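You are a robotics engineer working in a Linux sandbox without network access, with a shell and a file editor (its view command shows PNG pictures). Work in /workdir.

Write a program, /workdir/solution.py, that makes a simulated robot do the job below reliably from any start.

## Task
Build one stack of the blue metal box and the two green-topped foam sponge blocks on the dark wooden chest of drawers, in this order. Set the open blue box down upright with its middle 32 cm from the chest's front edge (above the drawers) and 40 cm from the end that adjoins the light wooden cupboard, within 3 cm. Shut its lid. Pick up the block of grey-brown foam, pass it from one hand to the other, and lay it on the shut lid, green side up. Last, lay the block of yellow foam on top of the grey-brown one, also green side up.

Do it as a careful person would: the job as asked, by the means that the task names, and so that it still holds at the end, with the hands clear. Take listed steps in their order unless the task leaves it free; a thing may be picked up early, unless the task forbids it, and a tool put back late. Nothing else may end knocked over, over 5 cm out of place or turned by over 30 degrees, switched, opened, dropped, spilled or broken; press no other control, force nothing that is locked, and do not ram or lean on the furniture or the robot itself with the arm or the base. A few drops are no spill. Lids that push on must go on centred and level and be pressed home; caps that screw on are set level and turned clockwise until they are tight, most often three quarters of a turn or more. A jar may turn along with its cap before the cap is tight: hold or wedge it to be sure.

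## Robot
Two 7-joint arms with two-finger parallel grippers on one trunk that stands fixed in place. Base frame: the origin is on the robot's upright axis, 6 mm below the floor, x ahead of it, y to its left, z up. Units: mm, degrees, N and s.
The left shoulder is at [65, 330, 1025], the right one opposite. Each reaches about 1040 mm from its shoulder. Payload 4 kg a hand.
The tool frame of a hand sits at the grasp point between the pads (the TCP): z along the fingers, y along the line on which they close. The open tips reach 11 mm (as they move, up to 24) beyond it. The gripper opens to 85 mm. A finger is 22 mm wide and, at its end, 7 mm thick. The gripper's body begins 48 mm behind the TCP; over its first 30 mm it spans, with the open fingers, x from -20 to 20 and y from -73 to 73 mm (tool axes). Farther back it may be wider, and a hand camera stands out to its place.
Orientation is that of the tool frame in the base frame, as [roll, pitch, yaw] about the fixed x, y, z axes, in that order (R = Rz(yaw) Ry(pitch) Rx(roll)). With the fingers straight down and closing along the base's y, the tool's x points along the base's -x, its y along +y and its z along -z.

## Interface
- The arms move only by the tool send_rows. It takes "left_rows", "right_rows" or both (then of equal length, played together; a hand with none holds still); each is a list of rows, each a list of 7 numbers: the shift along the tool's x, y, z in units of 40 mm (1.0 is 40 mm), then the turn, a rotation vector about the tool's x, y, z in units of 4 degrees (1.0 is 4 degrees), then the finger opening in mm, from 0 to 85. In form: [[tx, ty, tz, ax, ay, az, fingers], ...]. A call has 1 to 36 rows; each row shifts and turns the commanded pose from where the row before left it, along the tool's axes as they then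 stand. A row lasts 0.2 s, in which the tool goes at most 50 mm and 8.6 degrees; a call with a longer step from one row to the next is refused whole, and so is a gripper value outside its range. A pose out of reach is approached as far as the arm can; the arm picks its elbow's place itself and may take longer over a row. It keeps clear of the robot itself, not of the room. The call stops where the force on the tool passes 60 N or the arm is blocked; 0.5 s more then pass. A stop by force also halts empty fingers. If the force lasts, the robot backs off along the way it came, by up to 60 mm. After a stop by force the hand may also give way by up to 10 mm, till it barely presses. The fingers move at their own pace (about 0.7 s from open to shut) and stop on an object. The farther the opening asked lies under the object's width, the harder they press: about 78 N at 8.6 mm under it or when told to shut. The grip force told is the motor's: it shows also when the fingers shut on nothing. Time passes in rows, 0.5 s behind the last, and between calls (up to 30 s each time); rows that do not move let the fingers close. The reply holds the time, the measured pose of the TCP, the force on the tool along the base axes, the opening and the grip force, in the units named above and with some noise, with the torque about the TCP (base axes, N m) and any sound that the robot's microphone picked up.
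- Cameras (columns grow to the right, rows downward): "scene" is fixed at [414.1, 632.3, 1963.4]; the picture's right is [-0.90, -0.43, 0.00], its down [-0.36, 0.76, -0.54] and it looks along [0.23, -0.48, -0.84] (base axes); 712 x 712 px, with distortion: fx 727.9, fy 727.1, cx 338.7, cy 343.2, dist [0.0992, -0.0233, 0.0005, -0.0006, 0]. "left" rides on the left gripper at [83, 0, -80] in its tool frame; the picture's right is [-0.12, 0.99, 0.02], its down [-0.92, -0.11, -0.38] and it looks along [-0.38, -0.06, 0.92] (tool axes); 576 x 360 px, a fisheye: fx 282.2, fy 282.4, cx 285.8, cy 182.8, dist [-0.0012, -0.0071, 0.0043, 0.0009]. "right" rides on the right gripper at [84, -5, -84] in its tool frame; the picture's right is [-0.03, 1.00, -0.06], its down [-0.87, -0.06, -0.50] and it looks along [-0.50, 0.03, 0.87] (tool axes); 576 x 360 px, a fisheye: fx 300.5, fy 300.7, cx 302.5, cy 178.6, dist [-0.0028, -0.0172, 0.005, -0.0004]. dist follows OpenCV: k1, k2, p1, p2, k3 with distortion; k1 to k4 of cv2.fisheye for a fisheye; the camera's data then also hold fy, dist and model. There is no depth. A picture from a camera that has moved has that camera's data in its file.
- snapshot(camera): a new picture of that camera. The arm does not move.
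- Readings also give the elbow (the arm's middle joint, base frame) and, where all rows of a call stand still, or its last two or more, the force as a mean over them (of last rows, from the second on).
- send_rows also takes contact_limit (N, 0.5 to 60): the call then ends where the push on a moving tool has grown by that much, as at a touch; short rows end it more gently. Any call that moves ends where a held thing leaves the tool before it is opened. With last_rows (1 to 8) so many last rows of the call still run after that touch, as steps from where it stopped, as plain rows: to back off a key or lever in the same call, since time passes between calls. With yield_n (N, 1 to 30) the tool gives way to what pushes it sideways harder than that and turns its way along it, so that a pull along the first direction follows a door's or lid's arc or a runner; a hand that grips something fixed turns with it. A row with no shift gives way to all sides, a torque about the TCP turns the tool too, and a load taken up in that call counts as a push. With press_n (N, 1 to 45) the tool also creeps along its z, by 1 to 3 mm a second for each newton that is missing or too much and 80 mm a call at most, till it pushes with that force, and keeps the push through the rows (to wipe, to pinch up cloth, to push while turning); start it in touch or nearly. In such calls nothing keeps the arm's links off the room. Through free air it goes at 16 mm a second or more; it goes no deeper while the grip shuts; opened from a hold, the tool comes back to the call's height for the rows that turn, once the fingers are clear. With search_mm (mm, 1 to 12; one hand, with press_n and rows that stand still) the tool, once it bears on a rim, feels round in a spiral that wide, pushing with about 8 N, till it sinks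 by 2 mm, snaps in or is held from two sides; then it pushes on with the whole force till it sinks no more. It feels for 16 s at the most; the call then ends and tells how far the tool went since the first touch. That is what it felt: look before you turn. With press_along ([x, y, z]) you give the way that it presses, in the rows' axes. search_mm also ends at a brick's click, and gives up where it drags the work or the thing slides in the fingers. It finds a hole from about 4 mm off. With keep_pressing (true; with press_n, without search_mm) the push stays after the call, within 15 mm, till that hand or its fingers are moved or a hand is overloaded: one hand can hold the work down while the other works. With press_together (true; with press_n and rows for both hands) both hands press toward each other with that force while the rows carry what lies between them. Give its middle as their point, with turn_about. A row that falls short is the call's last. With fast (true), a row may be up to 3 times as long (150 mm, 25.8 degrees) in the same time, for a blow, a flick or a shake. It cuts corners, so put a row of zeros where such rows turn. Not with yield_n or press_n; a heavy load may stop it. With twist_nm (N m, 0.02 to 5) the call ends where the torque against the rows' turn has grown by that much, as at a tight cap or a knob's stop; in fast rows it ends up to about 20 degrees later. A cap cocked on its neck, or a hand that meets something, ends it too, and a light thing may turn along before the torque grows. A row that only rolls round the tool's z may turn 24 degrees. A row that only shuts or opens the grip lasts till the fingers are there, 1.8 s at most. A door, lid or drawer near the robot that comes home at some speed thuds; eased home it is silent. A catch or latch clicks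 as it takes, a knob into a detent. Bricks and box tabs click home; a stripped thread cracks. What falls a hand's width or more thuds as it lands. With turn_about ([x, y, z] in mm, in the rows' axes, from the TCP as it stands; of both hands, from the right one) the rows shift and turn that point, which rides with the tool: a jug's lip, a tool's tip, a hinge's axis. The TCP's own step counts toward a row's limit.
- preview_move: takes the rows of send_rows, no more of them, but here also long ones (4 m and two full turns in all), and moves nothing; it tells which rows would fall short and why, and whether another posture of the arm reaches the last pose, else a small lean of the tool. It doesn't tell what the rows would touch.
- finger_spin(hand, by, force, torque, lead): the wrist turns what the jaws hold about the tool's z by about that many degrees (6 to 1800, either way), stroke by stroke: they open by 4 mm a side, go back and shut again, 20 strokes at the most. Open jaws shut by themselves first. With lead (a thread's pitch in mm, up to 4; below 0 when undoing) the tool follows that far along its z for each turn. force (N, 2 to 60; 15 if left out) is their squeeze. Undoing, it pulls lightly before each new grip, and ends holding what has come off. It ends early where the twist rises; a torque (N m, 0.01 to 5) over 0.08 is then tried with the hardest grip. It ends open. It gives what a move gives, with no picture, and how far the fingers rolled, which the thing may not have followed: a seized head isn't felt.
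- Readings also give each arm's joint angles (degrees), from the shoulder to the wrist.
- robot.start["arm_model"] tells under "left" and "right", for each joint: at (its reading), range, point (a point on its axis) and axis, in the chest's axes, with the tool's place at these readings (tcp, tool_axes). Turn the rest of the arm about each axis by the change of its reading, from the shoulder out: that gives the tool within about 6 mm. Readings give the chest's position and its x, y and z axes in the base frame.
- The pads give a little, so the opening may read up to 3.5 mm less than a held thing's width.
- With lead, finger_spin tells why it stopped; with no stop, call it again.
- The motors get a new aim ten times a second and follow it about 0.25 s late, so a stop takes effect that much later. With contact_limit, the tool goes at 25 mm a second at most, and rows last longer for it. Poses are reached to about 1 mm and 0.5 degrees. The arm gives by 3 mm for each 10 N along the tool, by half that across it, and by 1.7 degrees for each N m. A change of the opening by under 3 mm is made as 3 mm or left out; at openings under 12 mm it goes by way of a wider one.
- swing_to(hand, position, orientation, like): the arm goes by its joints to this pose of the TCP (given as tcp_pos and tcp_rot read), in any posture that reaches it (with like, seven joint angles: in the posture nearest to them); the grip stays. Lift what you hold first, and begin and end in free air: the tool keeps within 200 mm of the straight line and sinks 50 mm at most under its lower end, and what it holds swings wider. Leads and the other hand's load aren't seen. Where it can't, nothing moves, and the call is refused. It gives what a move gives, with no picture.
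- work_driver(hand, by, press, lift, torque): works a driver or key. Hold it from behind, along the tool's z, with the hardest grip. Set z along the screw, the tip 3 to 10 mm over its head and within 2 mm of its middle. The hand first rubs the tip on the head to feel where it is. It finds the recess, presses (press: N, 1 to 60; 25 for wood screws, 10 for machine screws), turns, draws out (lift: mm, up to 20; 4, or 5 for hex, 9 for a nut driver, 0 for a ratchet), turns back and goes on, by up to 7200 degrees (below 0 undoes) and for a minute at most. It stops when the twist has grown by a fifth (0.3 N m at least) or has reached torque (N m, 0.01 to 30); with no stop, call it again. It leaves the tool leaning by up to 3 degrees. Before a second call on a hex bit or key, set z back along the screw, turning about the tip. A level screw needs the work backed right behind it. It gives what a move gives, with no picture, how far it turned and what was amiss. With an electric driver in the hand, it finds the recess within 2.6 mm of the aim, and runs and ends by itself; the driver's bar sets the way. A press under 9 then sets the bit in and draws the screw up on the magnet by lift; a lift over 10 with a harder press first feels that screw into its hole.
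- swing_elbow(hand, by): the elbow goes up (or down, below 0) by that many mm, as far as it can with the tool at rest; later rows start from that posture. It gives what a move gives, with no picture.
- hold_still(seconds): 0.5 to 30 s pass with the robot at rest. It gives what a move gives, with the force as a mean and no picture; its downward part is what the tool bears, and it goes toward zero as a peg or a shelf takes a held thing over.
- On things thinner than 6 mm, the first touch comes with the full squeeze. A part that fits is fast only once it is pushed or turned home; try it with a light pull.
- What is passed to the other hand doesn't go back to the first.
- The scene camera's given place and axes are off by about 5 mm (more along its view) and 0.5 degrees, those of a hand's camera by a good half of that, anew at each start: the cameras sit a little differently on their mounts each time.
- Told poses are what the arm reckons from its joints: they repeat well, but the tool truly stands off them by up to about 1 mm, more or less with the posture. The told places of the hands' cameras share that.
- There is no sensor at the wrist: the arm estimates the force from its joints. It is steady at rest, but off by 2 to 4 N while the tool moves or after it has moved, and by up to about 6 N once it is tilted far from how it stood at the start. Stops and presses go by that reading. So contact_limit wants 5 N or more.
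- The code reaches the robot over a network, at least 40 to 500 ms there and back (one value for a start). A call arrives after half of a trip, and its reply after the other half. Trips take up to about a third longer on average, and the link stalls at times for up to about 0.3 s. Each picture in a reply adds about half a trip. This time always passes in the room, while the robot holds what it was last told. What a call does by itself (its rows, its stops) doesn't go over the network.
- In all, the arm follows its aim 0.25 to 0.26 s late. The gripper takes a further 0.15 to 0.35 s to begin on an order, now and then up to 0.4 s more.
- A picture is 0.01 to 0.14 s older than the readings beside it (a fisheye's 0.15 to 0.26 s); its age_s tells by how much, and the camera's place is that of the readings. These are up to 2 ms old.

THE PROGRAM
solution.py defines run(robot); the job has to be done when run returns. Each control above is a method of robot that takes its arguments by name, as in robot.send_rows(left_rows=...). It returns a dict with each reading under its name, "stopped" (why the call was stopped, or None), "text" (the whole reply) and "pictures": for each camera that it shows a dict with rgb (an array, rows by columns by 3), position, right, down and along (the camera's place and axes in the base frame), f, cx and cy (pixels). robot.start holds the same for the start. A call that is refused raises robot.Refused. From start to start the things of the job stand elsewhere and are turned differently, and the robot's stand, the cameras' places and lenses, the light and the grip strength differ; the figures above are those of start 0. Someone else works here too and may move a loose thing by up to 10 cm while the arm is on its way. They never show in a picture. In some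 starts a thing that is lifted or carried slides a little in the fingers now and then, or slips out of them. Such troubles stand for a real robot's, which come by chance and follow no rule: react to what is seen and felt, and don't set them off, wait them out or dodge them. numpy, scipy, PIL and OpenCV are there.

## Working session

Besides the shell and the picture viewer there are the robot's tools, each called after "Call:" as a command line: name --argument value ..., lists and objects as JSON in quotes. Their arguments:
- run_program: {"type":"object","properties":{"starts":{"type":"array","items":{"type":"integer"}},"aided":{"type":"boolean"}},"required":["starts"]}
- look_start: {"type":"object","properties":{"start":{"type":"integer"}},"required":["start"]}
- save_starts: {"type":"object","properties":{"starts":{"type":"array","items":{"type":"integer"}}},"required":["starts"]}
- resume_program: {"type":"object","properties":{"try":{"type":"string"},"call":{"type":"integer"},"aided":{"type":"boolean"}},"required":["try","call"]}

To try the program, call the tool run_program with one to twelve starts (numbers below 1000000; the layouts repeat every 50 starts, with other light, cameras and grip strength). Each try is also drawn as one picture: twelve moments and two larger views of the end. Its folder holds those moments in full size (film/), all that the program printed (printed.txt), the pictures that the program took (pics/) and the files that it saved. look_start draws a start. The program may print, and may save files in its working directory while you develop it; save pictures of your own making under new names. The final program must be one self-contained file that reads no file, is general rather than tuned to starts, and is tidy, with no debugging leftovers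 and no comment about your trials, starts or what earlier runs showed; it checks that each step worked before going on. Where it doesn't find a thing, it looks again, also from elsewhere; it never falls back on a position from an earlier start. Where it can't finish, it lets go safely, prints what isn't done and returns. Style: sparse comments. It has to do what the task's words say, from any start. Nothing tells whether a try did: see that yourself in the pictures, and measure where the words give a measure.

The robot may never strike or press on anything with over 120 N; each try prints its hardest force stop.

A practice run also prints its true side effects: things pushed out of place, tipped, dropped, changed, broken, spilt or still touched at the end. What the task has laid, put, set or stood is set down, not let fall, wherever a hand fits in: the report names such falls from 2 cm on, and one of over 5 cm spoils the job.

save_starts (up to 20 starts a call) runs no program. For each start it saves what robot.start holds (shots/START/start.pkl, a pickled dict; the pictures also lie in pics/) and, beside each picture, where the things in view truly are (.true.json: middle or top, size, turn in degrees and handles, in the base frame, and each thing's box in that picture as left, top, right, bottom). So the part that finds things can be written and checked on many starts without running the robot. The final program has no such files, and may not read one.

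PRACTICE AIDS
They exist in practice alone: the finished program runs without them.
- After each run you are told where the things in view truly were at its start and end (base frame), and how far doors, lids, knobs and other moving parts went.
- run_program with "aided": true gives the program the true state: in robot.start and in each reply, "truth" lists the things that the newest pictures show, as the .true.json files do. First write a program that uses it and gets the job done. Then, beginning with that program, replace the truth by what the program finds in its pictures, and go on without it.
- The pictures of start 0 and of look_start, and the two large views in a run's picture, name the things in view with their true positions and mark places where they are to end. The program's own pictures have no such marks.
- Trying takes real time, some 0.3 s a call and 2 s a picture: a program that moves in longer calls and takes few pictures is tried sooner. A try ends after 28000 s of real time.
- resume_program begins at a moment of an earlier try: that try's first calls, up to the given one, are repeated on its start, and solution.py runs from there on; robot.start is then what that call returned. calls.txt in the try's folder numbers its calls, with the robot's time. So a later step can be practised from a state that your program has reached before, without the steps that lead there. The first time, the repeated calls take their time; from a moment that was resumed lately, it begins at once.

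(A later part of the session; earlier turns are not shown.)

```bash
cd /workdir && ls && cat dev/build.sh && wc -l dev/*.py
```

```text
dev
pics
runs
shots
solution.py
start0
view
cd /workdir; cat dev/p1_geometry.py dev/p2_vision.py dev/p3_rig.py dev/p4_job.py > dev/lib.py; cat dev/lib.py dev/devwrap.py > solution.py; python3 -c "import solution" && wc -l dev/lib.py
    75 dev/base.py
    11 dev/cam.py
    84 dev/devwrap.py
    31 dev/ds.py
    30 dev/e1.py
    32 dev/e2.py
    55 dev/e3.py
    52 dev/e4.py
    13 dev/e5.py
    13 dev/e6.py
    11 dev/edit.py
     9 dev/endstate.py
    14 dev/kin.py
  1287 dev/lib.py
    15 dev/mont.py
   205 dev/p1_geometry.py
   281 dev/p2_vision.py
   202 dev/p3_rig.py
   599 dev/p4_job.py
    14 dev/t1.py
    10 dev/t2.py
    11 dev/t3.py
    29 dev/t4.py
    16 dev/t5.py
    16 dev/t6.py
    27 dev/t7.py
    14 dev/t8.py
    16 dev/t9.py
     5 dev/tail.py
  3177 total
```

```bash
cd /workdir && cat dev/p1_geometry.py dev/p2_vision.py
```

```text
"""Place the open cash box, shut it, and stack the grey-brown and the yellow sponge on its lid.

Lengths are in mm and angles in degrees, in the base frame unless a Frame says otherwise.
"""
from collections import Counter
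from dataclasses import dataclass, replace
from functools import cached_property
from itertools import product

import cv2
import numpy as np
from scipy.ndimage import gaussian_filter1d, maximum_filter1d
from scipy.optimize import least_squares
from scipy.spatial.distance import cdist
from scipy.spatial.transform import Rotation

GOAL_FROM_FRONT, GOAL_FROM_END, GOAL_TOLERANCE = 320.0, 400.0, 30.0
WIDE_OPEN = 105.0

X, Y, UP = np.eye(3)
SIDE = {"left": 1, "right": -1}
OTHER = {"left": "right", "right": "left"}


class Setback(Exception):
    """A step went otherwise than planned; it may be tried again after a fresh look."""


# ---------------------------------------------------------------- geometry

def norm(v):
    return float(np.linalg.norm(v))


def unit(v):
    return np.asarray(v, float) / norm(v)


def sin(angle):
    return np.sin(np.radians(angle))


def cos(angle):
    return np.cos(np.radians(angle))


def wrap(angle, period=360):
    return (angle + period / 2) % period - period / 2


def heading(angle):
    return np.array([cos(angle), sin(angle), 0.0])


def bearing(v):
    return float(np.degrees(np.arctan2(v[1], v[0])))


def turn(axis, angle):
    return cv2.Rodrigues(unit(axis) * np.radians(angle))[0]


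def rotation_vector(matrix):
    return Rotation.from_matrix(matrix).as_rotvec(degrees=True)


def pointing(yaw, tilt):
    """Tool axes, camera on top, with the fingers tilted from straight down toward yaw."""
    return turn(UP, yaw) @ turn(Y, -tilt) @ turn(X, 180)


class Frame:
    def __init__(self, p, R=np.eye(3)):
        self.p, self.R = np.array(p, float), np.array(R, float)
        self.x, self.y, self.z = self.R.T

    def __matmul__(self, other):
        return Frame(self.p + self.R @ other.p, self.R @ other.R)

    def inverse(self):
        return Frame(-self.R.T @ self.p, self.R.T)

    def world(self, points):
        return self.p + np.asarray(points, float) @ self.R.T

    def local(self, points):
        return (np.asarray(points, float) - self.p) @ self.R

    def moved(self, shift):
        return Frame(self.p + shift, self.R)

    def angle_to(self, other):
        return norm(rotation_vector(self.R.T @ other.R))

    def toward(self, other, part):
        step = Rotation.from_rotvec(part * rotation_vector(self.R.T @ other.R), degrees=True)
        return Frame(self.p + part * (other.p - self.p), self.R @ step.as_matrix())

    @property
    def yaw(self):
        return bearing(self.x)


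def level(p, yaw):
    return Frame(p, turn(UP, yaw))


QUADRANTS = np.repeat([[1, 1], [-1, 1], [-1, -1], [1, -1]], 3, axis=0)
ARCS = QUADRANTS * np.tile([[1, 0], [0.72, 0.72], [0, 1]], (4, 1))


def rounded_block(size_x, size_y, radius, *layers):
    """Corner points of a block with rounded upright edges; a layer is a height and an inset."""
    rings = [(QUADRANTS * (np.array([size_x, size_y]) / 2 - radius - inset) + ARCS * radius, z) for z, inset in layers]
    return np.vstack([np.column_stack([ring, np.full(len(ring), z)]) for ring, z in rings])


def distance_to_block(points, frame, low, high):
    local = frame.local(points)
    outside = np.maximum(np.asarray(low) - local, local - np.asarray(high))
    return np.linalg.norm(np.maximum(outside, 0), axis=-1) + np.minimum(outside.max(axis=-1), 0)


@dataclass
class Chest:
    """Origin: top front corner next to the cupboard; x runs to the back, -y along the front."""
    frame: Frame

    def spot(self, from_front, from_end, height=0.0, yaw=0.0):
        return self.frame @ level([from_front, -from_end, height], yaw)

    @property
    def top(self):
        return self.frame.p[2]

    @property
    def goal(self):
        return self.spot(GOAL_FROM_FRONT, GOAL_FROM_END)

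    def blocks(self):
        """Room left to the wall, the fan in the far corner and the things on the cupboard."""
        return [(self.frame, [480, -1500, 0], [900, 900, 900]), (self.frame, [230, -1100, 0], [600, -640, 410]),
                (self.frame, [20, 40, 0], [600, 900, 250])]


@dataclass
class Box:
    """Origin: middle of the bottom; x runs from the lock to the hinge. Sizes are first guesses."""
    frame: Frame
    length: float = 250.0
    width: float = 168.0
    height: float = 53.0
    angle: float = WIDE_OPEN

    @property
    def lid_height(self):
        return 0.53 * self.height

    @property
    def shut_height(self):
        return self.height + 1 + self.lid_height

    def lid(self, angle=None):
        """Frame on the hinge that turns with the lid; the lid lies along its -x."""
        hinge = [self.width / 2 + 2, 0, self.height + 1]
        return self.frame @ Frame(hinge, turn(Y, self.angle if angle is None else angle))

    def solids(self):
        body = rounded_block(self.width, self.length, 7, (2, 7), (self.height, 0))
        lid = rounded_block(self.width, self.length, 7, (0, 0), (self.lid_height - 2, 4))
        return [self.frame.world(body), self.lid().world(lid - (self.width / 2 + 2) * X)]

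    def blocks(self):
        x, y = self.width / 2, self.length / 2
        key = (self.frame, [-x - 38, -16, 0], [-x, 16, 42])
        lid = (self.lid(), [-2 * x - 10, -y, 0], [0, y, self.lid_height])
        return [(self.frame, [-x, -y, 0], [x, y, self.height]), key, lid]


@dataclass
class Sponge:
    """Origin: its middle; x runs along its length and z out of the green side."""
    frame: Frame
    length: float = 91.0
    width: float = 61.0
    thickness: float = 33.0

    @property
    def half(self):
        return np.array([self.length, self.width, self.thickness]) / 2

    def solids(self):
        top = self.thickness / 2
        return [self.frame.world(rounded_block(self.length, self.width, 7, (top - 5, 0), (top, 0)))]

    def blocks(self):
        return [(self.frame, -self.half, self.half)]

    def balls(self):
        radius = self.thickness / 2
        middles = list(product(*(np.linspace(-1, 1, 3) * (size - radius + 3) for size in self.half[:2]), [0]))
        return np.column_stack([self.frame.world(middles), np.full(len(middles), radius)])



# ---------------------------------------------------------------- seeing

@dataclass
class Blob:
    outline: np.ndarray
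    middle: np.ndarray
    area: float


class View:
    """One picture with its camera. Outlines and middles of its blobs are unit rays."""

    def __init__(self, picture, hidden=(), on_hand=False):
        u, _, vt = np.linalg.svd(np.column_stack([picture[k] for k in ("right", "down", "along")]))
        self.frame = Frame(picture["position"], u @ vt)
        self.focal = np.array([picture["f"], picture.get("fy", picture["f"])], float)
        self.centre = np.array([picture["cx"], picture["cy"]], float)
        self.dist = np.array(picture.get("dist", np.zeros(5)), float)
        self.fisheye = picture.get("model") == "fisheye"
        self.on_hand = on_hand
        rgb = np.asarray(picture["rgb"], np.float32)
        self.log = np.log(cv2.GaussianBlur(rgb, (0, 0), 0.9) + 8)
        self.usable = np.zeros(rgb.shape[:2], np.uint8)
        self.usable[2:-2, 2:-2] = 1
        if self.fisheye:
            black = cv2.morphologyEx((rgb.max(axis=2) < 6).astype(np.uint8), cv2.MORPH_OPEN, np.ones((5, 5)))
            self.usable[cv2.dilate(black, np.ones((9, 9))) > 0] = 0
        for *middle, radius in hidden:
            ball = self.frame.local(middle)
            if ball[2] > radius + 0.25 * norm(ball):
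                pixels = 3 + self.focal[0] * (radius + 2.5) / norm(ball)
                cv2.circle(self.usable, self.project([middle])[0].astype(int).tolist(), int(pixels), 0, -1)

    def error(self, distance):
        return 2.5 + 0.005 * distance if self.on_hand else 5 + 0.008 * distance

    def project(self, points):
        c = self.frame.local(points)
        if not self.fisheye:
            c[..., 2] = np.maximum(c[..., 2], 0.8 * np.hypot(c[..., 0], c[..., 1]))
            flat = cv2.projectPoints(c.reshape(-1, 3), np.zeros(3), np.zeros(3), np.eye(3), self.dist)[0]
            return flat.reshape(*c.shape[:-1], 2) * self.focal + self.centre
        radius = np.hypot(c[..., 0], c[..., 1]) + 1e-9
        angle = np.minimum(np.arctan2(radius, c[..., 2]), 1.5)
        bent = angle * np.polyval([*self.dist[3::-1], 1], angle ** 2)
        return c[..., :2] * (bent / radius)[..., None] * self.focal + self.centre

    def rays(self, pixels):
        flat = ((np.asarray(pixels, float) - self.centre) / self.focal).reshape(-1, 1, 2)
        undistort = cv2.fisheye.undistortPoints if self.fisheye else cv2.undistortPoints
        rays = np.column_stack([undistort(flat, np.eye(3), self.dist)[:, 0], np.ones(len(flat))])
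        return rays / np.linalg.norm(rays, axis=1, keepdims=True) @ self.frame.R.T

    def colours(self, points):
        """Log colours at a grid of points; NaN where the picture doesn't show them."""
        pixels = self.project(points).astype(np.float32)
        values = cv2.remap(self.log, pixels, None, cv2.INTER_LINEAR)
        values[cv2.remap(self.usable, pixels, None, cv2.INTER_NEAREST) == 0] = np.nan
        return values

    def at_height(self, ray, z):
        return self.frame.p + ray * (z - self.frame.p[2]) / min(ray[2], -0.05)

    @cached_property
    def blue(self):
        r, g, b = np.moveaxis(self.log, 2, 0)
        strength = np.minimum(b - r - 0.33, 1.6 * (b - g - 0.2))
        # The outer walls mirror the wood, so they are only a little bluer than their surroundings.
        near = cv2.dilate(cv2.erode(strength, np.ones((3, 3))), np.ones((15, 15))) > 0
        ground = cv2.erode(cv2.GaussianBlur(b - r, (0, 0), 2), np.ones((17, 17)))
        return self.regions((strength > 0) | near & (b - r > np.maximum(ground + 0.33, -0.1)), strength > 0.12)

    @cached_property
    def green(self):
        r, g, b = np.moveaxis(self.log, 2, 0)
        strength = np.min([g - r, g - b + 0.1, g - (r + b) / 2], axis=0)
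        return self.regions(strength > 0.11, strength > 0.17)

    def regions(self, mask, sure):
        mask = cv2.morphologyEx(mask.astype(np.uint8), cv2.MORPH_CLOSE, np.ones((3, 3)))
        mask = cv2.morphologyEx(mask, cv2.MORPH_OPEN, cv2.getStructuringElement(cv2.MORPH_ELLIPSE, (5, 5)))
        count, labels, stats, middles = cv2.connectedComponentsWithStats(mask)
        blobs = []
        for k in range(1, count):
            area = stats[k, cv2.CC_STAT_AREA]
            if area < 120 or sure[labels == k].mean() < 0.3:
                continue
            contours = cv2.findContours((labels == k).astype(np.uint8), cv2.RETR_EXTERNAL, cv2.CHAIN_APPROX_NONE)[0]
            edge = max(contours, key=len)[:, 0]
            edge = edge[::max(1, len(edge) // 110)]
            edge = edge[self.usable[edge[:, 1], edge[:, 0]] > 0]
            if len(edge) >= 12:
                blobs.append(Blob(self.rays(edge), self.rays(middles[k])[0], area / self.focal.prod()))
        return sorted(blobs, key=lambda blob: -blob.area)


class Sighting:
    """Blobs of one view, laid out in mm on a plane through the thing that faces the camera."""

    def __init__(self, view, blobs, middle):
        self.view, self.blobs = view, blobs
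        self.distance = norm(middle - view.frame.p)
        z = unit(middle - view.frame.p)
        x = unit(np.cross(view.frame.y, z))
        self.frame = Frame(view.frame.p, np.column_stack([x, np.cross(z, x), z]))
        self.outline = self.flatten(view.frame.p + self.distance * np.vstack([b.outline for b in blobs]))
        self.area = sum(b.area for b in blobs) * self.distance ** 2
        self.shift = np.zeros(2)

    def flatten(self, points):
        c = self.frame.local(points)
        return c[:, :2] / np.maximum(c[:, 2:], 5.0) * self.distance

    def hull(self, solid):
        flat = self.flatten(solid)
        return flat[cv2.convexHull(flat.astype(np.float32), returnPoints=False)[:, 0]]

    def gaps(self, solids):
        """Signed distance of each outline point from the silhouette of the convex solids."""
        gaps = []
        for solid in solids:
            hull = self.hull(solid)
            normals = (np.roll(hull, -1, axis=0) - hull)[:, ::-1] * [1, -1]
            normals /= np.linalg.norm(normals, axis=1, keepdims=True) + 1e-12
            gaps.append(((self.outline + self.shift) @ normals.T - (hull * normals).sum(axis=1)).max(axis=1))
        return np.min(gaps, axis=0)

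    def agreement(self, solids):
        return float(np.mean(np.abs(self.gaps(solids)) < 2.5 + 0.002 * self.distance))

    def coverage(self, solid):
        return self.area / cv2.contourArea(self.hull(solid).astype(np.float32))


def sightings_near(views, colour, solids, within):
    middle = np.vstack(solids).mean(axis=0)
    sightings = []
    for view in views:
        blobs = [b for b in getattr(view, colour) if b.middle @ unit(middle - view.frame.p) > 0.5
                 and np.median(Sighting(view, [b], middle).gaps(solids)) < within]
        if blobs:
            sightings.append(Sighting(view, [b for b in blobs if b.area > 0.25 * blobs[0].area], middle))
    return sightings


def fit(build, spreads, sightings, shape=lambda thing: thing.solids()):
    """Fit build(changes) to the outlines; each camera may be off by its usual error.

    Returns the thing and the share of the outlines that it explains."""
    spreads = np.array(spreads, float)
    n = len(spreads)

    def residuals(values, scale):
        solids = shape(build(values[:n] * spreads))
        parts = [values]
        for sighting, shift in zip(sightings, values[n:].reshape(-1, 2)):
            sighting.shift = shift * sighting.view.error(sighting.distance)
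            gaps = sighting.gaps(solids) / (1 + 0.001 * sighting.distance)
            parts.append(0.6 * scale * np.sign(gaps) * np.sqrt(np.log1p((gaps / scale) ** 2)))
        return np.concatenate(parts)

    values = np.zeros(n + 2 * len(sightings))
    for scale in (10.0, 1.2):
        values = least_squares(residuals, values, args=(scale,), max_nfev=25, ftol=1e-4).x
    residuals(values, 1.0)
    thing = build(values[:n] * spreads)
    return thing, float(np.mean([s.agreement(shape(thing)) for s in sightings]))


def fit_box(views, guess, height_spread=0.5, size_spread=0.003):
    def build(d):
        frame = level(guess.frame.p + d[:3], guess.frame.yaw + d[3])
        size = np.array([guess.length, guess.width + d[5], guess.height + d[6]]) * (1 + d[4])
        return Box(frame, *size, WIDE_OPEN - abs(WIDE_OPEN - guess.angle - d[7]))

    sightings = sightings_near(views, "blue", guess.solids(), 60)
    if not sightings:
        return guess, 0.0
    spreads = [60, 60, height_spread, 25, size_spread, 60 * size_spread, 50 * size_spread, 15]
    return fit(build, spreads, sightings)


def search_box(views, model, **spreads):
    """Best fit to the large blue blobs, whatever the box's turn and the lid's angle."""
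    best = (model, 0.0)
    blobs = [(view, blob) for rank in (0, 1) for view in views for blob in view.blue[rank:rank + 1]]
    for yaw, angle, (view, blob) in product((model.frame.yaw, -35, 35), (WIDE_OPEN, 0, 60), blobs):
        middle = view.at_height(blob.middle, model.frame.p[2] + 65) - 65 * UP
        if blob.area * norm(middle - view.frame.p) ** 2 > 0.3 * model.length * model.width:
            guess = replace(model, frame=level(middle - 0.4 * angle * heading(yaw), yaw), angle=angle)
            best = max(best, fit_box(views, guess, **spreads), key=lambda result: result[1])
        if best[1] > 0.85:
            break
    return best


def fit_sponge(sightings, guess, shifts=(40, 40, 2), turns=(0.1, 0.1, 40), size_spread=0.3):
    def build(d):
        change = Frame(d[:3], Rotation.from_rotvec(d[3:6], degrees=True).as_matrix())
        return replace(guess, frame=guess.frame @ change, length=guess.length + d[6], width=guess.width + d[7])

    if not sightings:
        return guess, 0.0
    return fit(build, [*shifts, *turns, size_spread, size_spread], sightings)


def yellowness(sightings, sponge):
    """How much more green than blue the foam on the visible sides is; None if no side shows."""
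    values, weights = [], []
    for sighting, axis, sign in product(sightings, (0, 1), (1, -1)):
        view, grid = sighting.view, np.zeros((4, 12, 3))
        grid[..., axis] = sign * sponge.half[axis]
        grid[..., 1 - axis] = np.linspace(-0.7, 0.7, 12) * sponge.half[1 - axis]
        grid[..., 2] = np.linspace(-9, 2, 4)[:, None]
        points = sponge.frame.world(grid) - sighting.frame.R[:, :2] @ sighting.shift
        to_camera = view.frame.p - points.mean(axis=(0, 1))
        pixels = sign * sponge.frame.R[:, axis] @ unit(to_camera) * 24 * view.focal[0] / norm(to_camera)
        r, g, b = np.moveaxis(view.colours(points), 2, 0)
        foam = (g - r < 0.15) & (b - r < 0.15)
        if pixels > 2.5 and foam.sum() > 12:
            values.append(np.median((g - b)[foam]))
            weights.append(pixels ** 2 * foam.mean())
    return float(np.average(values, weights=weights)) if values else None


def search_sponges(views, heights):
    """Sponges lying green side up on one of the heights, each with its sightings."""
    candidates = []
    for view, z in product(views, heights):
        for blob in view.green[:5]:
            outline = np.array([view.at_height(ray, z + 30) for ray in blob.outline])
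            (x, y), (a, b), yaw = cv2.minAreaRect(outline[:, :2].astype(np.float32))
            if not (55 < max(a, b) < 135 and min(a, b) > 35):
                continue
            guess = Sponge(level([x, y, z + 16], yaw if a > b else yaw + 90))
            sightings = sightings_near(views, "green", guess.solids(), 12)
            sponge, _ = fit_sponge(sightings, guess, (40, 40, 3), (3, 3, 40), 1)
            solids = sponge.solids()
            merit = sum(s.agreement(solids) * min(1, s.coverage(solids[0]) + 0.1)
                        - 0.05 * (norm(s.shift) / s.view.error(s.distance)) ** 2 for s in sightings)
            candidates.append((merit - 0.02 * abs(sponge.frame.p[2] - z - 16), sponge, sightings))
    found, used = [], set()
    for merit, sponge, sightings in sorted(candidates, key=lambda candidate: -candidate[0]):
        blobs = {id(blob) for sighting in sightings for blob in sighting.blobs}
        if merit > 0.6 and not blobs & used:
            found.append((sponge, sightings))
            used |= blobs
    return found


def steepest_rise(views, frame, across, along, cues):
    """Where along the frame's x the cues (mixes of the log colours) rise most, on lines along its y."""
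    a, b = np.meshgrid(across, along, indexing="ij")
    points = frame.world(np.stack([a, b, 0 * a], axis=-1))
    colours = np.hstack([view.colours(points) for view in views])
    slopes = np.tanh(gaussian_filter1d(colours @ np.transpose(cues), 1.5, axis=0, order=1)).mean(axis=2)
    rise = np.nansum(slopes, axis=1) / (np.isfinite(slopes).sum(axis=1) + 0.2 * len(along))
    return float(rise.max()), float(across[rise.argmax()])


def find_chest(front_views, end_view, top):
    """The chest's edges, from views down on its front and one down on the gap to the cupboard."""
    redness, lightness = np.array([33.0, -33.0, 0.0]), np.full(3, 2.2)
    dark_wood = [redness, -2 * lightness]
    foot = np.array([*end_view.frame.p[:2], top])
    across, along, yaw = np.arange(-260.0, 60), np.arange(-720.0, -50, 8), 0.0
    for turns in (np.arange(-16, 16.1, 0.5), np.arange(-0.5, 0.6, 0.1)):
        rise, offset, yaw = max((*steepest_rise(front_views, level(foot, angle), across, along, dark_wood), angle)
                                for angle in yaw + turns)
    if rise < 0.15:
        raise Setback("the chest's front edge doesn't show")
    front = level(foot + offset * heading(yaw), yaw)

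    sideways, along = front @ level([0, 0, 0], 90), np.arange(-440.0, -25, 4)
    rise, cupboard = steepest_rise([end_view], sideways, np.arange(-200.0, 200), along, [lightness])
    if rise < 0.2:
        raise Setback("the cupboard's edge doesn't show")
    _, end = steepest_rise([end_view], sideways, cupboard + np.arange(-36.0, -10), along, [-redness])
    return Chest(front.moved(end * front.y))
```

```bash
cd /workdir && cat dev/p3_rig.py
```

```text
# ---------------------------------------------------------------- the arms

UPPER_ARM, FOREARM, WRIST_TO_TCP = 420.8, 314.4, 309.5
FOLDED, STRETCHED = 270.0, 720.0
JOINT_LIMITS = np.array([175, 126, 175, 145, 150, 117, 175])
OPEN = 85.0


def shoulder(hand):
    return np.array([60.0, 330.0 * SIDE[hand], 1025.0])


def stretch(hand, tool):
    return norm(tool.p - WRIST_TO_TCP * tool.z - shoulder(hand))


def within_reach(hand, tool, margin):
    """The pose, raised or drawn toward the shoulder until the arm is neither folded nor stretched."""
    while stretch(hand, tool) < FOLDED + 3 * margin:
        tool = tool.moved(10 * UP)
    inward = unit((shoulder(hand) - tool.p + WRIST_TO_TCP * tool.z) * [1, 1, 0])
    nearer = (tool.moved(shift * inward) for shift in range(0, 400, 5))
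    return next((pose for pose in nearer if stretch(hand, pose) < STRETCHED - margin), tool)


def euler_zyz(matrix):
    """Both sets of angles about z, y and z again that make up the rotation."""
    first, last = bearing(matrix[:, 2]), bearing(matrix[2] * [-1, 1, 0])
    middle = np.degrees(np.arccos(np.clip(matrix[2, 2], -1, 1)))
    return [(first, middle, last), (wrap(first + 180), -middle, wrap(last + 180))]


def postures(hand, tool, before):
    """Strain and joint angles of the easiest elbow-up posture that follows on from the ones before.

    There is one for either bend of the wrist."""
    side, span = SIDE[hand], stretch(hand, tool)
    best = [(np.inf, None)] * 2
    if not FOLDED < span < STRETCHED:
        return best
    line = (tool.p - WRIST_TO_TCP * tool.z - shoulder(hand)) / span
    along = (UPPER_ARM ** 2 - FOREARM ** 2 + span ** 2) / (2 * span * UPPER_ARM)
    bend = np.degrees(np.arccos((span ** 2 - UPPER_ARM ** 2 - FOREARM ** 2) / (2 * UPPER_ARM * FOREARM)))
    for swivel in np.arange(-30, 46, 15) + 0.1:
        upper = along * line + np.sqrt(1 - along ** 2) * turn(line, -side * swivel) @ unit(UP - line * line[2])
        hinge = unit(np.cross(upper, line))
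        elbow = np.column_stack([np.cross(hinge, upper), hinge, upper])
        root = min(euler_zyz(elbow), key=lambda angles: abs(angles[2]) + 120 * (angles[1] < 0))
        for k, wrist in enumerate(euler_zyz((elbow @ turn(Y, bend)).T @ tool.R @ turn(UP, 180))):
            joints = np.array([*root, bend, *wrist]) * [-side, 1, side, 1, side, 1, side]
            if before[k][1] is not None:
                joints[6] += 360 * round((before[k][1] - joints)[[4, 6]].sum() / 360)
            strain = np.sum((joints / JOINT_LIMITS) ** 8) + (swivel / 100) ** 2 + 0.3 * (span / STRETCHED) ** 30
            if strain < best[k][0]:
                best[k] = (float(strain), joints)
    return best


def posture(hand, tools):
    """Worst strain along the poses (1 or more is out of range), and the joint angles to begin with."""
    steps = [postures(hand, tools[0], [(0, None)] * 2)]
    for last, tool in zip(tools, tools[1:]):
        if last.angle_to(tool) > 80:
            steps.append(postures(hand, within_reach(hand, last.toward(tool, 0.5), 10), steps[-1]))
        steps.append(postures(hand, tool, steps[-1]))
    return min(((max(strain for strain, _ in bend), bend[0][1]) for bend in zip(*steps)), key=lambda bend: bend[0])


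def fingertip(opening):
    """How far the tips reach beyond the TCP."""
    return np.sqrt(57 ** 2 - (opening / 2 - 5) ** 2) - 32


def hand_balls(tool, opening):
    """Balls (x, y, z, radius) that fill out the fingers, the gripper, its camera and the wrist."""
    pad, tip = opening / 2, fingertip(opening)
    links = [[(0, 0, -92, 40), (0, 0, -WRIST_TO_TCP, 54)], [(-38, 0, -100, 24), (86, 0, -96, 26)],
             [(55, -25, -150, 25), (55, 25, -150, 25)]]
    for x, s in product((-7, 7), (-1, 1)):
        knuckle = (x, s * (pad + 20), tip - 50, 11)
        links += [[(x, s * (pad + 4), tip - 4, 5), (x, s * (pad + 7), tip - 36, 7)],
                  [(x, s * (pad + 7), tip - 36, 7), knuckle], [knuckle, (x, s * 56, -88, 12)],
                  [(x, s * (pad + 7), tip - 44, 11), (x, s * 13, -76, 12)]]
    balls = np.vstack([np.linspace(a, b, 7) for a, b in links])
    return np.column_stack([tool.world(balls[:, :3]), balls[:, 3]])


def clearance(balls, blocks):
    return min(float((distance_to_block(balls[:, :3], *block) - balls[:, 3]).min()) for block in blocks)


def distance_between(balls, others):
    return float((cdist(balls[:, :3], others[:, :3]) - balls[:, 3:] - others[:, 3]).min())


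class Rig:
    """The robot's controls in terms of poses. Rows go on from the last aim, which is kept here."""

    def __init__(self, robot):
        self.robot, self.reply = robot, robot.start
        self.aim = {hand: self.pose(hand) for hand in SIDE}
        self.opening = dict.fromkeys(SIDE, OPEN)
        self.mount = {hand: self.pose(hand).inverse() @ View(robot.start["pictures"][hand]).frame for hand in SIDE}
        self.clicks = 0

    def call(self, control, **arguments):
        self.reply = control(**arguments)
        self.clicks += any(line.startswith("heard") and "click" in line for line in self.reply["text"].splitlines())
        return not self.reply["stopped"]

    def reading(self, hand, name):
        return np.array(self.reply[f"{hand}_{name}"], float)

    def pose(self, hand):
        axes = Rotation.from_euler("xyz", self.reading(hand, "tcp_rot"), degrees=True).as_matrix()
        return Frame(self.reading(hand, "tcp_pos"), axes)

    def is_at(self, hand, tool):
        return norm(self.pose(hand).p - tool.p) < 14 and self.pose(hand).angle_to(tool) < 7

    def push(self, hand, along):
        """The force that the hand reads as its push along a direction in the tool's axes."""
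        return float(-self.reading(hand, "force") @ self.pose(hand).R @ along)

    def balls(self, hand):
        tool = self.pose(hand)
        joints = [tool.p - WRIST_TO_TCP * tool.z, self.reading(hand, "elbow"), shoulder(hand)]
        arm = [np.linspace([*a, 55], [*b, 55], 8) for a, b in zip(joints, joints[1:])]
        return np.vstack([hand_balls(tool, min(OPEN, self.reading(hand, "grip_width"))), *arm])

    def look(self, *cameras):
        self.call(self.robot.hold_still, seconds=0.5)
        hidden = np.vstack([self.balls(hand) for hand in SIDE])
        return [View(self.robot.snapshot(camera=camera)["pictures"][camera], hidden, camera in SIDE)
                for camera in cameras]

    def viewpoint(self, hand, place, yaw, tilt):
        """The tool's pose with its camera at a place, looking tilted from straight down toward yaw."""
        mount = self.mount[hand]
        axes = pointing(yaw, tilt + np.degrees(np.arctan2(-mount.z[0], mount.z[2])))
        return within_reach(hand, Frame(place - axes @ mount.p, axes), 10)

    def rows(self, paths, step, angle):
        rows = {f"{hand}_rows": [] for hand in paths}
        for legs in zip(*(zip([self.aim[hand], *path], path) for hand, path in paths.items())):
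            count = 1 + int(max(max(norm(b.p - a.p) / step, a.angle_to(b) / angle) for a, b in legs))
            for hand, (a, b) in zip(paths, legs):
                for k in range(count):
                    change = a.toward(b, k / count).inverse() @ a.toward(b, (k + 1) / count)
                    row = np.r_[change.p / 40, rotation_vector(change.R) / 4, self.opening[hand]]
                    rows[f"{hand}_rows"].append(row.tolist())
        return rows

    def reaches(self, paths):
        return "would fall short" not in self.robot.preview_move(**self.rows(paths, 150, 40))["text"]

    def follow(self, paths, step=36.0, loaded=False, **options):
        """Lead the hands along their lists of poses together. False if something stopped them.

        A loaded hand stands off its aim, so its reading isn't taken for the new aim."""
        rows = self.rows(paths, step, 8)
        arrived = all(self.call(self.robot.send_rows, **{key: rows[key][k:k + 36] for key in rows}, **options)
                      for k in range(0, max(map(len, rows.values())), 36))
        for hand, path in paths.items():
            self.aim[hand] = path[-1] if loaded and arrived else self.pose(hand)
        return arrived

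    def move(self, paths, step=36.0, **options):
        if not self.follow(paths, step, **options):
            raise Setback(f"a move was {self.reply['stopped']}")
        for hand, path in paths.items():
            if not self.is_at(hand, path[-1]):
                raise Setback(f"the {hand} hand didn't get to its aim")

    def press(self, hand, force, path):
        """Bear down with a force along the path; returns the height of the TCP at its end."""
        self.follow({hand: path}, step=2, press_n=force, press_along=(-UP @ path[0].R).tolist())
        return self.pose(hand).p[2]

    def fingers(self, hands, opening):
        self.opening.update(dict.fromkeys(hands, float(opening)))
        self.call(self.robot.send_rows, **{f"{hand}_rows": [[0, 0, 0, 0, 0, 0, float(opening)]] * 3 for hand in hands})

    def swing(self, hand, tool, later=()):
        """Go by the joints to a pose in free air, in a posture that also suits the later poses."""
        _, joints = posture(hand, [tool, *later])
        if joints is None:
            raise Setback(f"a place is out of the {hand} hand's reach")
        orientation = Rotation.from_matrix(tool.R).as_euler("xyz", degrees=True)
        for tries_left in (2, 1, 0):
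            try:
                arrived = self.call(self.robot.swing_to, hand=hand, position=tool.p.tolist(),
                                    orientation=orientation.tolist(), like=joints.tolist())
                break
            except self.robot.Refused:
                if not tries_left:
                    raise
        self.aim[hand] = self.pose(hand)
        if not arrived:
            raise Setback(f"a swing was {self.reply['stopped']}")
```

```bash
cd /workdir && sed -n 1,330p dev/p4_job.py
```

```text
# ---------------------------------------------------------------- the job

WALL_JAWS, RIM_JAWS, SPONGE_JAWS = 44.0, 28.0, 42.0
HANDLE_HEIGHT = 7.5
TIPPED = 62.0
ROUNDS = 16


def wall_grip(box, hand, tilt, back):
    """Tool pose in the box's frame that takes a side wall, leaning with the wall's taper."""
    side = SIDE[hand]
    under_rim = np.interp(tilt, [40, 60], [12, 5])
    return Frame([back, side * (box.length / 2 - 3), box.height - under_rim], turn(X, -side * 6.5) @ pointing(0, tilt))


def sponge_grip(tilt, from_middle):
    """Tool pose in a sponge's frame, across its -x half. A tilt below 0 puts the camera outboard."""
    return Frame([-from_middle, 0, 11], pointing(0 if tilt >= 0 else 180, tilt))


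def poke(hand, point):
    """Tool pose in which the shut fingers touch a level surface at the point."""
    yaw = bearing(point - shoulder(hand))
    tools = [Frame(point, pointing(yaw, tilt)) @ Frame([11, 0, -fingertip(0)]) for tilt in (20, 30, 40, 50)]
    return next((tool for tool in tools if stretch(hand, tool) < STRETCHED - 50), tools[-1])


@dataclass
class LidGrip:
    """Tool poses at the lid's front wall, with one finger above the other and the camera outboard."""
    box: Box
    hand: str
    skew: float

    def pose(self, angle, on_lid, on_tool):
        side, pitch = SIDE[self.hand], np.interp(angle, [40, TIPPED, WIDE_OPEN], [35, 27, 17])
        yaw = -side * self.skew * np.interp(angle, [30, WIDE_OPEN], [0, 1])
        axes = self.box.frame.R @ turn(Y, pitch) @ pointing(yaw, 90) @ turn(UP, -90 * side)
        point = self.box.lid(angle).world([-self.box.width - 2 - on_lid[0], 62 * side, on_lid[1]])
        return Frame(point - axes @ [0, side * on_tool[0], on_tool[1]], axes)

    def over(self, angle, gap=0.0, beyond_rim=13.0):
        """The upper fingertip stands by gap off the outside of the wall."""
        return self.pose(angle, (gap, beyond_rim), (RIM_JAWS / 2, fingertip(RIM_JAWS)))

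    def under(self, angle, opening, from_tip):
        """The rim lies on the lower pad."""
        return self.pose(angle, (0, 0), (-opening / 2, fingertip(opening) - from_tip))

    def on_top(self, angle):
        """The shut fingers lie on the edge between the wall and the top."""
        return self.pose(angle, (-3, self.box.lid_height - 2), (-7, fingertip(0) - 14))

    def stages(self):
        angle = self.box.angle
        return [self.over(angle, 10, -70), self.over(angle), self.over(TIPPED), self.under(0, 66, -25)]


class Job:
    def __init__(self, robot):
        self.rig = Rig(robot)
        self.troubles = (Setback, robot.Refused)
        self.chest = None
        self.box = None
        self.sponges = {}
        self.box_put = None
        self.lid_home = False
        self.keeper = None
        self.passed = False
        self.held = {}
        self.tries = Counter()

    # -------- getting about

    def rest(self, hand):
        """Clear of the work, with the camera taking in the whole top of the chest."""
        x, y, z = self.chest.spot(-130, GOAL_FROM_END, 490).p if self.chest else (400, 0, 1350)
        return self.rig.viewpoint(hand, np.array([x, 0.4 * y + 250 * SIDE[hand], z]), 0, 33)

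    def gate(self, hand, tool):
        """A pose high up in front of everything, from which the hand comes straight to its work."""
        x, y, _ = self.chest.frame.local(tool.p)
        outward = heading(bearing(tool.p - shoulder(hand)))
        upright = turn(np.cross(UP, outward), min(0, np.degrees(np.arcsin(tool.z @ outward))))
        return within_reach(hand, Frame(self.chest.frame.world([min(x, 80), y, 290]), upright @ tool.R), 20)

    def approach(self, paths):
        """Bring the hands to the first of their poses, once all of them are known to be in reach."""
        for hand, path in paths.items():
            self.rig.swing(hand, self.gate(hand, path[0]), path)
        if not self.rig.reaches(paths):
            raise Setback("the way planned is out of reach")
        self.rig.move({hand: path[:1] for hand, path in paths.items()})

    def withdraw(self, *hands):
        rig = self.rig
        low = [hand for hand in hands if self.chest and rig.pose(hand).p[2] < self.chest.top + 250]
        if low:
            clear = {hand: within_reach(hand, rig.pose(hand).moved(40 * UP - 25 * rig.pose(hand).z), 0) for hand in low}
            rig.follow({hand: [tool, self.gate(hand, tool)] for hand, tool in clear.items()})
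        for hand in sorted(hands, key=lambda hand: SIDE[hand] * rig.pose(hand).p[1]):
            rest = self.rest(hand)
            if norm(rig.pose(hand).p - rest.p) > 5 or rig.pose(hand).angle_to(rest) > 3:
                rig.swing(hand, rest)

    def obstacles(self, *but):
        things = {"box": self.box, "room": self.chest, **self.sponges}
        return [block for name, thing in things.items() if name not in but for block in thing.blocks()]

    # -------- looking

    def survey(self):
        self.withdraw(*SIDE)
        self.rig.fingers(SIDE, OPEN)
        self.sponges = {}
        views = self.rig.look(*SIDE)
        for further in (list, lambda: self.rig.look("scene"), self.look_closer):
            views += further()
            try:
                self.find_box(views)
                if self.chest is None:
                    views += self.measure_chest()
                return self.find_sponges(views)
            except Setback as setback:
                missing = setback
        raise missing

    def look_closer(self):
        spot = self.chest.spot(60, 110, 430) if self.chest else level([520, 260, 1330], 0)
        return self.look_down(spot, 12)

    def look_down(self, spot, tilt):
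        """Pictures from above: the left camera at the spot, the right one farther along the chest."""
        places = {"left": spot.p, "right": spot.p - 460 * spot.y}
        self.rig.move({hand: [self.rig.viewpoint(hand, places[hand], spot.yaw, tilt)] for hand in SIDE})
        return self.rig.look(*SIDE)

    def measure_chest(self):
        self.tries["chest"] += 1
        back = 150 - 30 * ((self.tries["chest"] - 1) % 3)
        front_views = self.look_down(level(self.box.frame.p + [-back, 165, 410], 0), -12)
        chest = find_chest(front_views, front_views[0], self.box.frame.p[2])
        box_views = self.look_down(chest.spot(105, 6, 410), 22)
        views = front_views + box_views
        top = self.feel_top(chest, views)
        guess = replace(self.box, frame=level([*self.box.frame.p[:2], top], self.box.frame.yaw))
        box, score = fit_box(box_views, guess, height_spread=0.5, size_spread=0.03)
        if score < 0.65:
            raise Setback("the box doesn't show well")
        self.box, self.chest = box, find_chest(front_views, box_views[0], top)
        return views

    def feel_top(self, chest, views):
        things = [view.at_height(ray, chest.top + 30) for view in views for blob in view.green for ray in blob.outline]
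        things = np.vstack([*things, *self.box.solids()])
        spots = [chest.spot(x, y).p for x, y in product((240, 300), (470, 530, 410))]
        spot = max(spots, key=lambda p: min(90, cdist([p[:2]], things[:, :2]).min()))
        rig, tool, origin = self.rig, poke("right", spot), self.rig.aim["right"]
        rig.fingers(["right"], 0)
        rig.move({"right": [tool.moved(30 * UP)]})
        rig.follow({"right": [tool.moved(-25 * UP)]}, step=3, contact_limit=6)
        felt = rig.press("right", 8, [rig.aim["right"]] * 10) - tool.p[2]
        rig.follow({"right": [tool.moved(60 * UP), origin]})
        if abs(felt) > 23:
            raise Setback("the chest's top isn't felt where it is seen")
        return chest.top + felt

    def find_box(self, views):
        if self.chest is None:
            model = Box(level(shoulder("left") - 160 * UP, 0))
            box, score = search_box(views, model, height_spread=60, size_spread=0.02)
        else:
            model = replace(self.box, frame=level([*self.box.frame.p[:2], self.chest.top], self.box.frame.yaw))
            box, score = fit_box(views, model)
            if score < 0.8:
                other, other_score = search_box(views, model)
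                box, score = (other, other_score) if other_score > score + 0.05 else (box, score)
        if score < 0.55:
            raise Setback("the box isn't found")
        self.box = box

    def box_again(self):
        box, score = fit_box(self.rig.look(*SIDE), self.box)
        if score < 0.5 or norm(box.frame.p - self.box.frame.p) > 20 or box.frame.angle_to(self.box.frame) > 5:
            raise Setback("the box isn't where it was")
        self.box = replace(box, frame=box.frame.toward(self.box.frame, 0.2))

    def find_sponges(self, views):
        lid = self.box.shut_height + 0.7 * HANDLE_HEIGHT
        bases = self.chest.top + np.array([0, lid] if self.box.angle < 20 else [0])
        heights = np.r_[bases, bases + Sponge.thickness]
        found = []
        for sponge, sightings in search_sponges(views, heights):
            layer = np.abs(heights + sponge.thickness / 2 - sponge.frame.p[2]).argmin()
            error = (sponge.frame.p[2] - heights[layer] - sponge.thickness / 2) * UP
            pile = [sponge.frame.moved(-k * sponge.thickness * sponge.frame.z) for k in range(1 + layer // len(bases))]
            for frame in pile:
                colour = yellowness(sightings, replace(sponge, frame=frame))
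                if colour is not None:
                    found.append((colour, replace(sponge, frame=frame.moved(-error))))
        found = sorted(found[:2], key=lambda item: item[0])
        if len(found) < 2 or found[1][0] - found[0][0] < 0.12:
            raise Setback("the two sponges aren't found")
        self.sponges = {"grey": found[0][1], "yellow": found[1][1]}

    def box_error(self):
        return (self.box.frame.p - self.chest.goal.p) * [1, 1, 0]

    def undone(self):
        """The steps that remain according to the last survey, each with its words."""
        steps = [(self.place_box, "the box isn't at its place"), (self.shut_lid, "the lid isn't shut"),
                 (self.lay_grey, "the grey-brown sponge isn't passed over and laid on the lid"),
                 (self.lay_yellow, "the yellow sponge isn't laid on the grey-brown one")]
        done = [False] * 4
        if self.chest:
            done[0] = norm(self.box_error()) < GOAL_TOLERANCE - (14 if self.box.angle > 90 else 10)
            done[1] = self.lid_home and self.box.angle < 20
        if self.sponges:
            grey, yellow = (self.box.frame.local(self.sponges[name].frame.p) for name in ("grey", "yellow"))
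            done[2] = self.passed and norm(grey[:2]) < 42 and abs(grey[2] - self.box.shut_height - 21) < 15
            done[3] = norm((yellow - grey)[:2]) < 20 and abs(yellow[2] - grey[2] - Sponge.thickness) < 15
        return [step for step, is_done in zip(steps, done) if not is_done]

    # -------- the box

    def plan_wall_grip(self, hand, frames):
        options = []
        for tilt, back in product(range(25, 61, 5), (30, 10, -20, -40)):
            grip = wall_grip(self.box, hand, tilt, back)
            if tilt <= 45 or back < 0:
                strain, _ = posture(hand, [frame @ grip for frame in frames])
                room = clearance(hand_balls(frames[0] @ grip, WALL_JAWS), self.obstacles("box"))
                cost = strain + abs(tilt - 40) / 200 + (30 - back) / 250 - min(room, 0) / 60
                options.append((cost if strain < 1 else np.inf, grip))
        cost, grip = min(options, key=lambda option: option[0])
        return grip if cost < np.inf else None

    def place_box(self):
        goal = self.chest.goal
        if self.box.angle < 20:
            return self.press_lid(-self.box_error())
        if self.box.angle < 90:
            return self.shut_lid()
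        for name, sponge in self.sponges.items():
            if clearance(sponge.balls(), replace(self.box, frame=goal, length=self.box.length + 60).blocks()) < 8:
                return self.set_aside(name)
        # A box that only one hand reaches is first slid toward its place.
        for part in (1, 0.7, 0.4):
            target = self.box.frame.toward(goal, part)
            grips = {hand: self.plan_wall_grip(hand, [self.box.frame, self.box.frame.moved(45 * UP),
                                                      target.moved(45 * UP)]) for hand in SIDE}
            if any(grips.values()):
                return self.carry_box({hand: grip for hand, grip in grips.items() if grip}, target)
        raise Setback("the box is out of reach")

    def carry_box(self, grips, target):
        def holding(*frames):
            return {hand: [within_reach(hand, frame @ grip, -8) for frame in frames] for hand, grip in grips.items()}

        rig, hover = self.rig, Frame([-35, 0, 60])
        rig.fingers(grips, WALL_JAWS)
        self.approach(holding(self.box.frame @ hover, self.box.frame, target))
        self.box_again()
        start = self.box.frame
        rig.move(holding(start @ Frame([-10, 0, 42])))
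        rig.move(holding(start), step=10, contact_limit=10)
        rig.fingers(grips, 0)
        try:
            if not all(1 < rig.reading(hand, "grip_width") < 9 for hand in grips):
                raise Setback("a wall of the box isn't between the fingers")
            swept = [block for part in np.linspace(0, 1, 12)
                     for block in replace(self.box, frame=start.toward(target, part)).blocks()]
            free = min(clearance(sponge.balls(), swept) for sponge in self.sponges.values()) > 8
            lift = UP * (0 if len(grips) < 2 else 17 if free else 44)
            if not (rig.follow(holding(start.moved(lift)), step=6, loaded=True)
                    and rig.follow(holding(target.moved(lift)), step=14, loaded=True)):
                raise Setback("the box slipped")
        finally:
            down = {hand: [rig.aim[hand].moved(((start @ grip).p[2] - rig.aim[hand].p[2]) * UP)]
                    for hand, grip in grips.items()}
            rig.follow(down, step=4, loaded=True)
            rig.fingers(grips, WALL_JAWS)
            rig.follow({hand: [within_reach(hand, rig.aim[hand].moved(target.R @ hover.p), -8)] for hand in grips})
        self.box_put = target

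    def shut_lid(self):
        clicks = self.rig.clicks
        if self.box.angle > 90:
            self.lower_lid()
            self.lid_home = self.rig.clicks > clicks
        elif self.box.angle > 20:
            self.push_lid()
        else:
            self.press_lid(np.zeros(3))

    def plan_lid_grip(self, poses):
        grip = min((LidGrip(self.box, hand, skew) for hand, skew in product(SIDE, (0, 6, 12, 18))),
                   key=lambda g: posture(g.hand, poses(g))[0] + g.skew / 100 + self.tries["lid", g.hand, g.skew])
        self.tries["lid", grip.hand, grip.skew] += 1
        return grip

    def lower_lid(self):
        """Draw the lid past upright under the upper fingertip, then ease it down on the lower pad."""
        grip = self.plan_lid_grip(LidGrip.stages)
        rig, hand = self.rig, grip.hand
        rig.fingers([hand], RIM_JAWS)
        self.approach({hand: grip.stages()})
        self.box_again()
        if self.box_put and norm(self.box_put.p - self.box.frame.p) < 12:
            self.box = replace(self.box, frame=self.box.frame.toward(self.box_put, 0.5))
        grip, angle = replace(grip, box=self.box), self.box.angle
        along = np.array([0, -SIDE[hand] * cos(22), sin(22)])
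        try:
            rig.move({hand: [grip.over(angle, 11, -12)]})
            rig.move({hand: [grip.over(angle, 11)]}, step=6, contact_limit=8)
            idle = rig.push(hand, along)
            if rig.follow({hand: [grip.over(angle, -16)]}, step=2, contact_limit=6):
                raise Setback("the lid isn't felt")
        except Setback:
            rig.follow({hand: [grip.over(angle, 11), grip.over(angle, 11, -70)]}, step=10)
            raise
        felt = rig.aim[hand].p - grip.over(angle).p
        # Past upright the push has a level share that would shift the box, so it is eased there.
        for angles, force in ((np.r_[[angle] * 3, np.linspace(angle, 82, 12)], 9), (np.linspace(82, TIPPED, 12), 5)):
            arc = [grip.over(a).moved(felt) for a in angles]
            rig.follow({hand: arc}, loaded=True, press_n=max(1.0, force + idle), press_along=along.tolist())
        rig.opening[hand] = 38
        rig.follow({hand: [rig.aim[hand].moved(8 * UP)]}, step=3)
        rig.follow({hand: [grip.under(a, 38, 24) for a in np.linspace(TIPPED - 12, 41, 5)]}, step=6)
        rig.opening[hand] = 66
```

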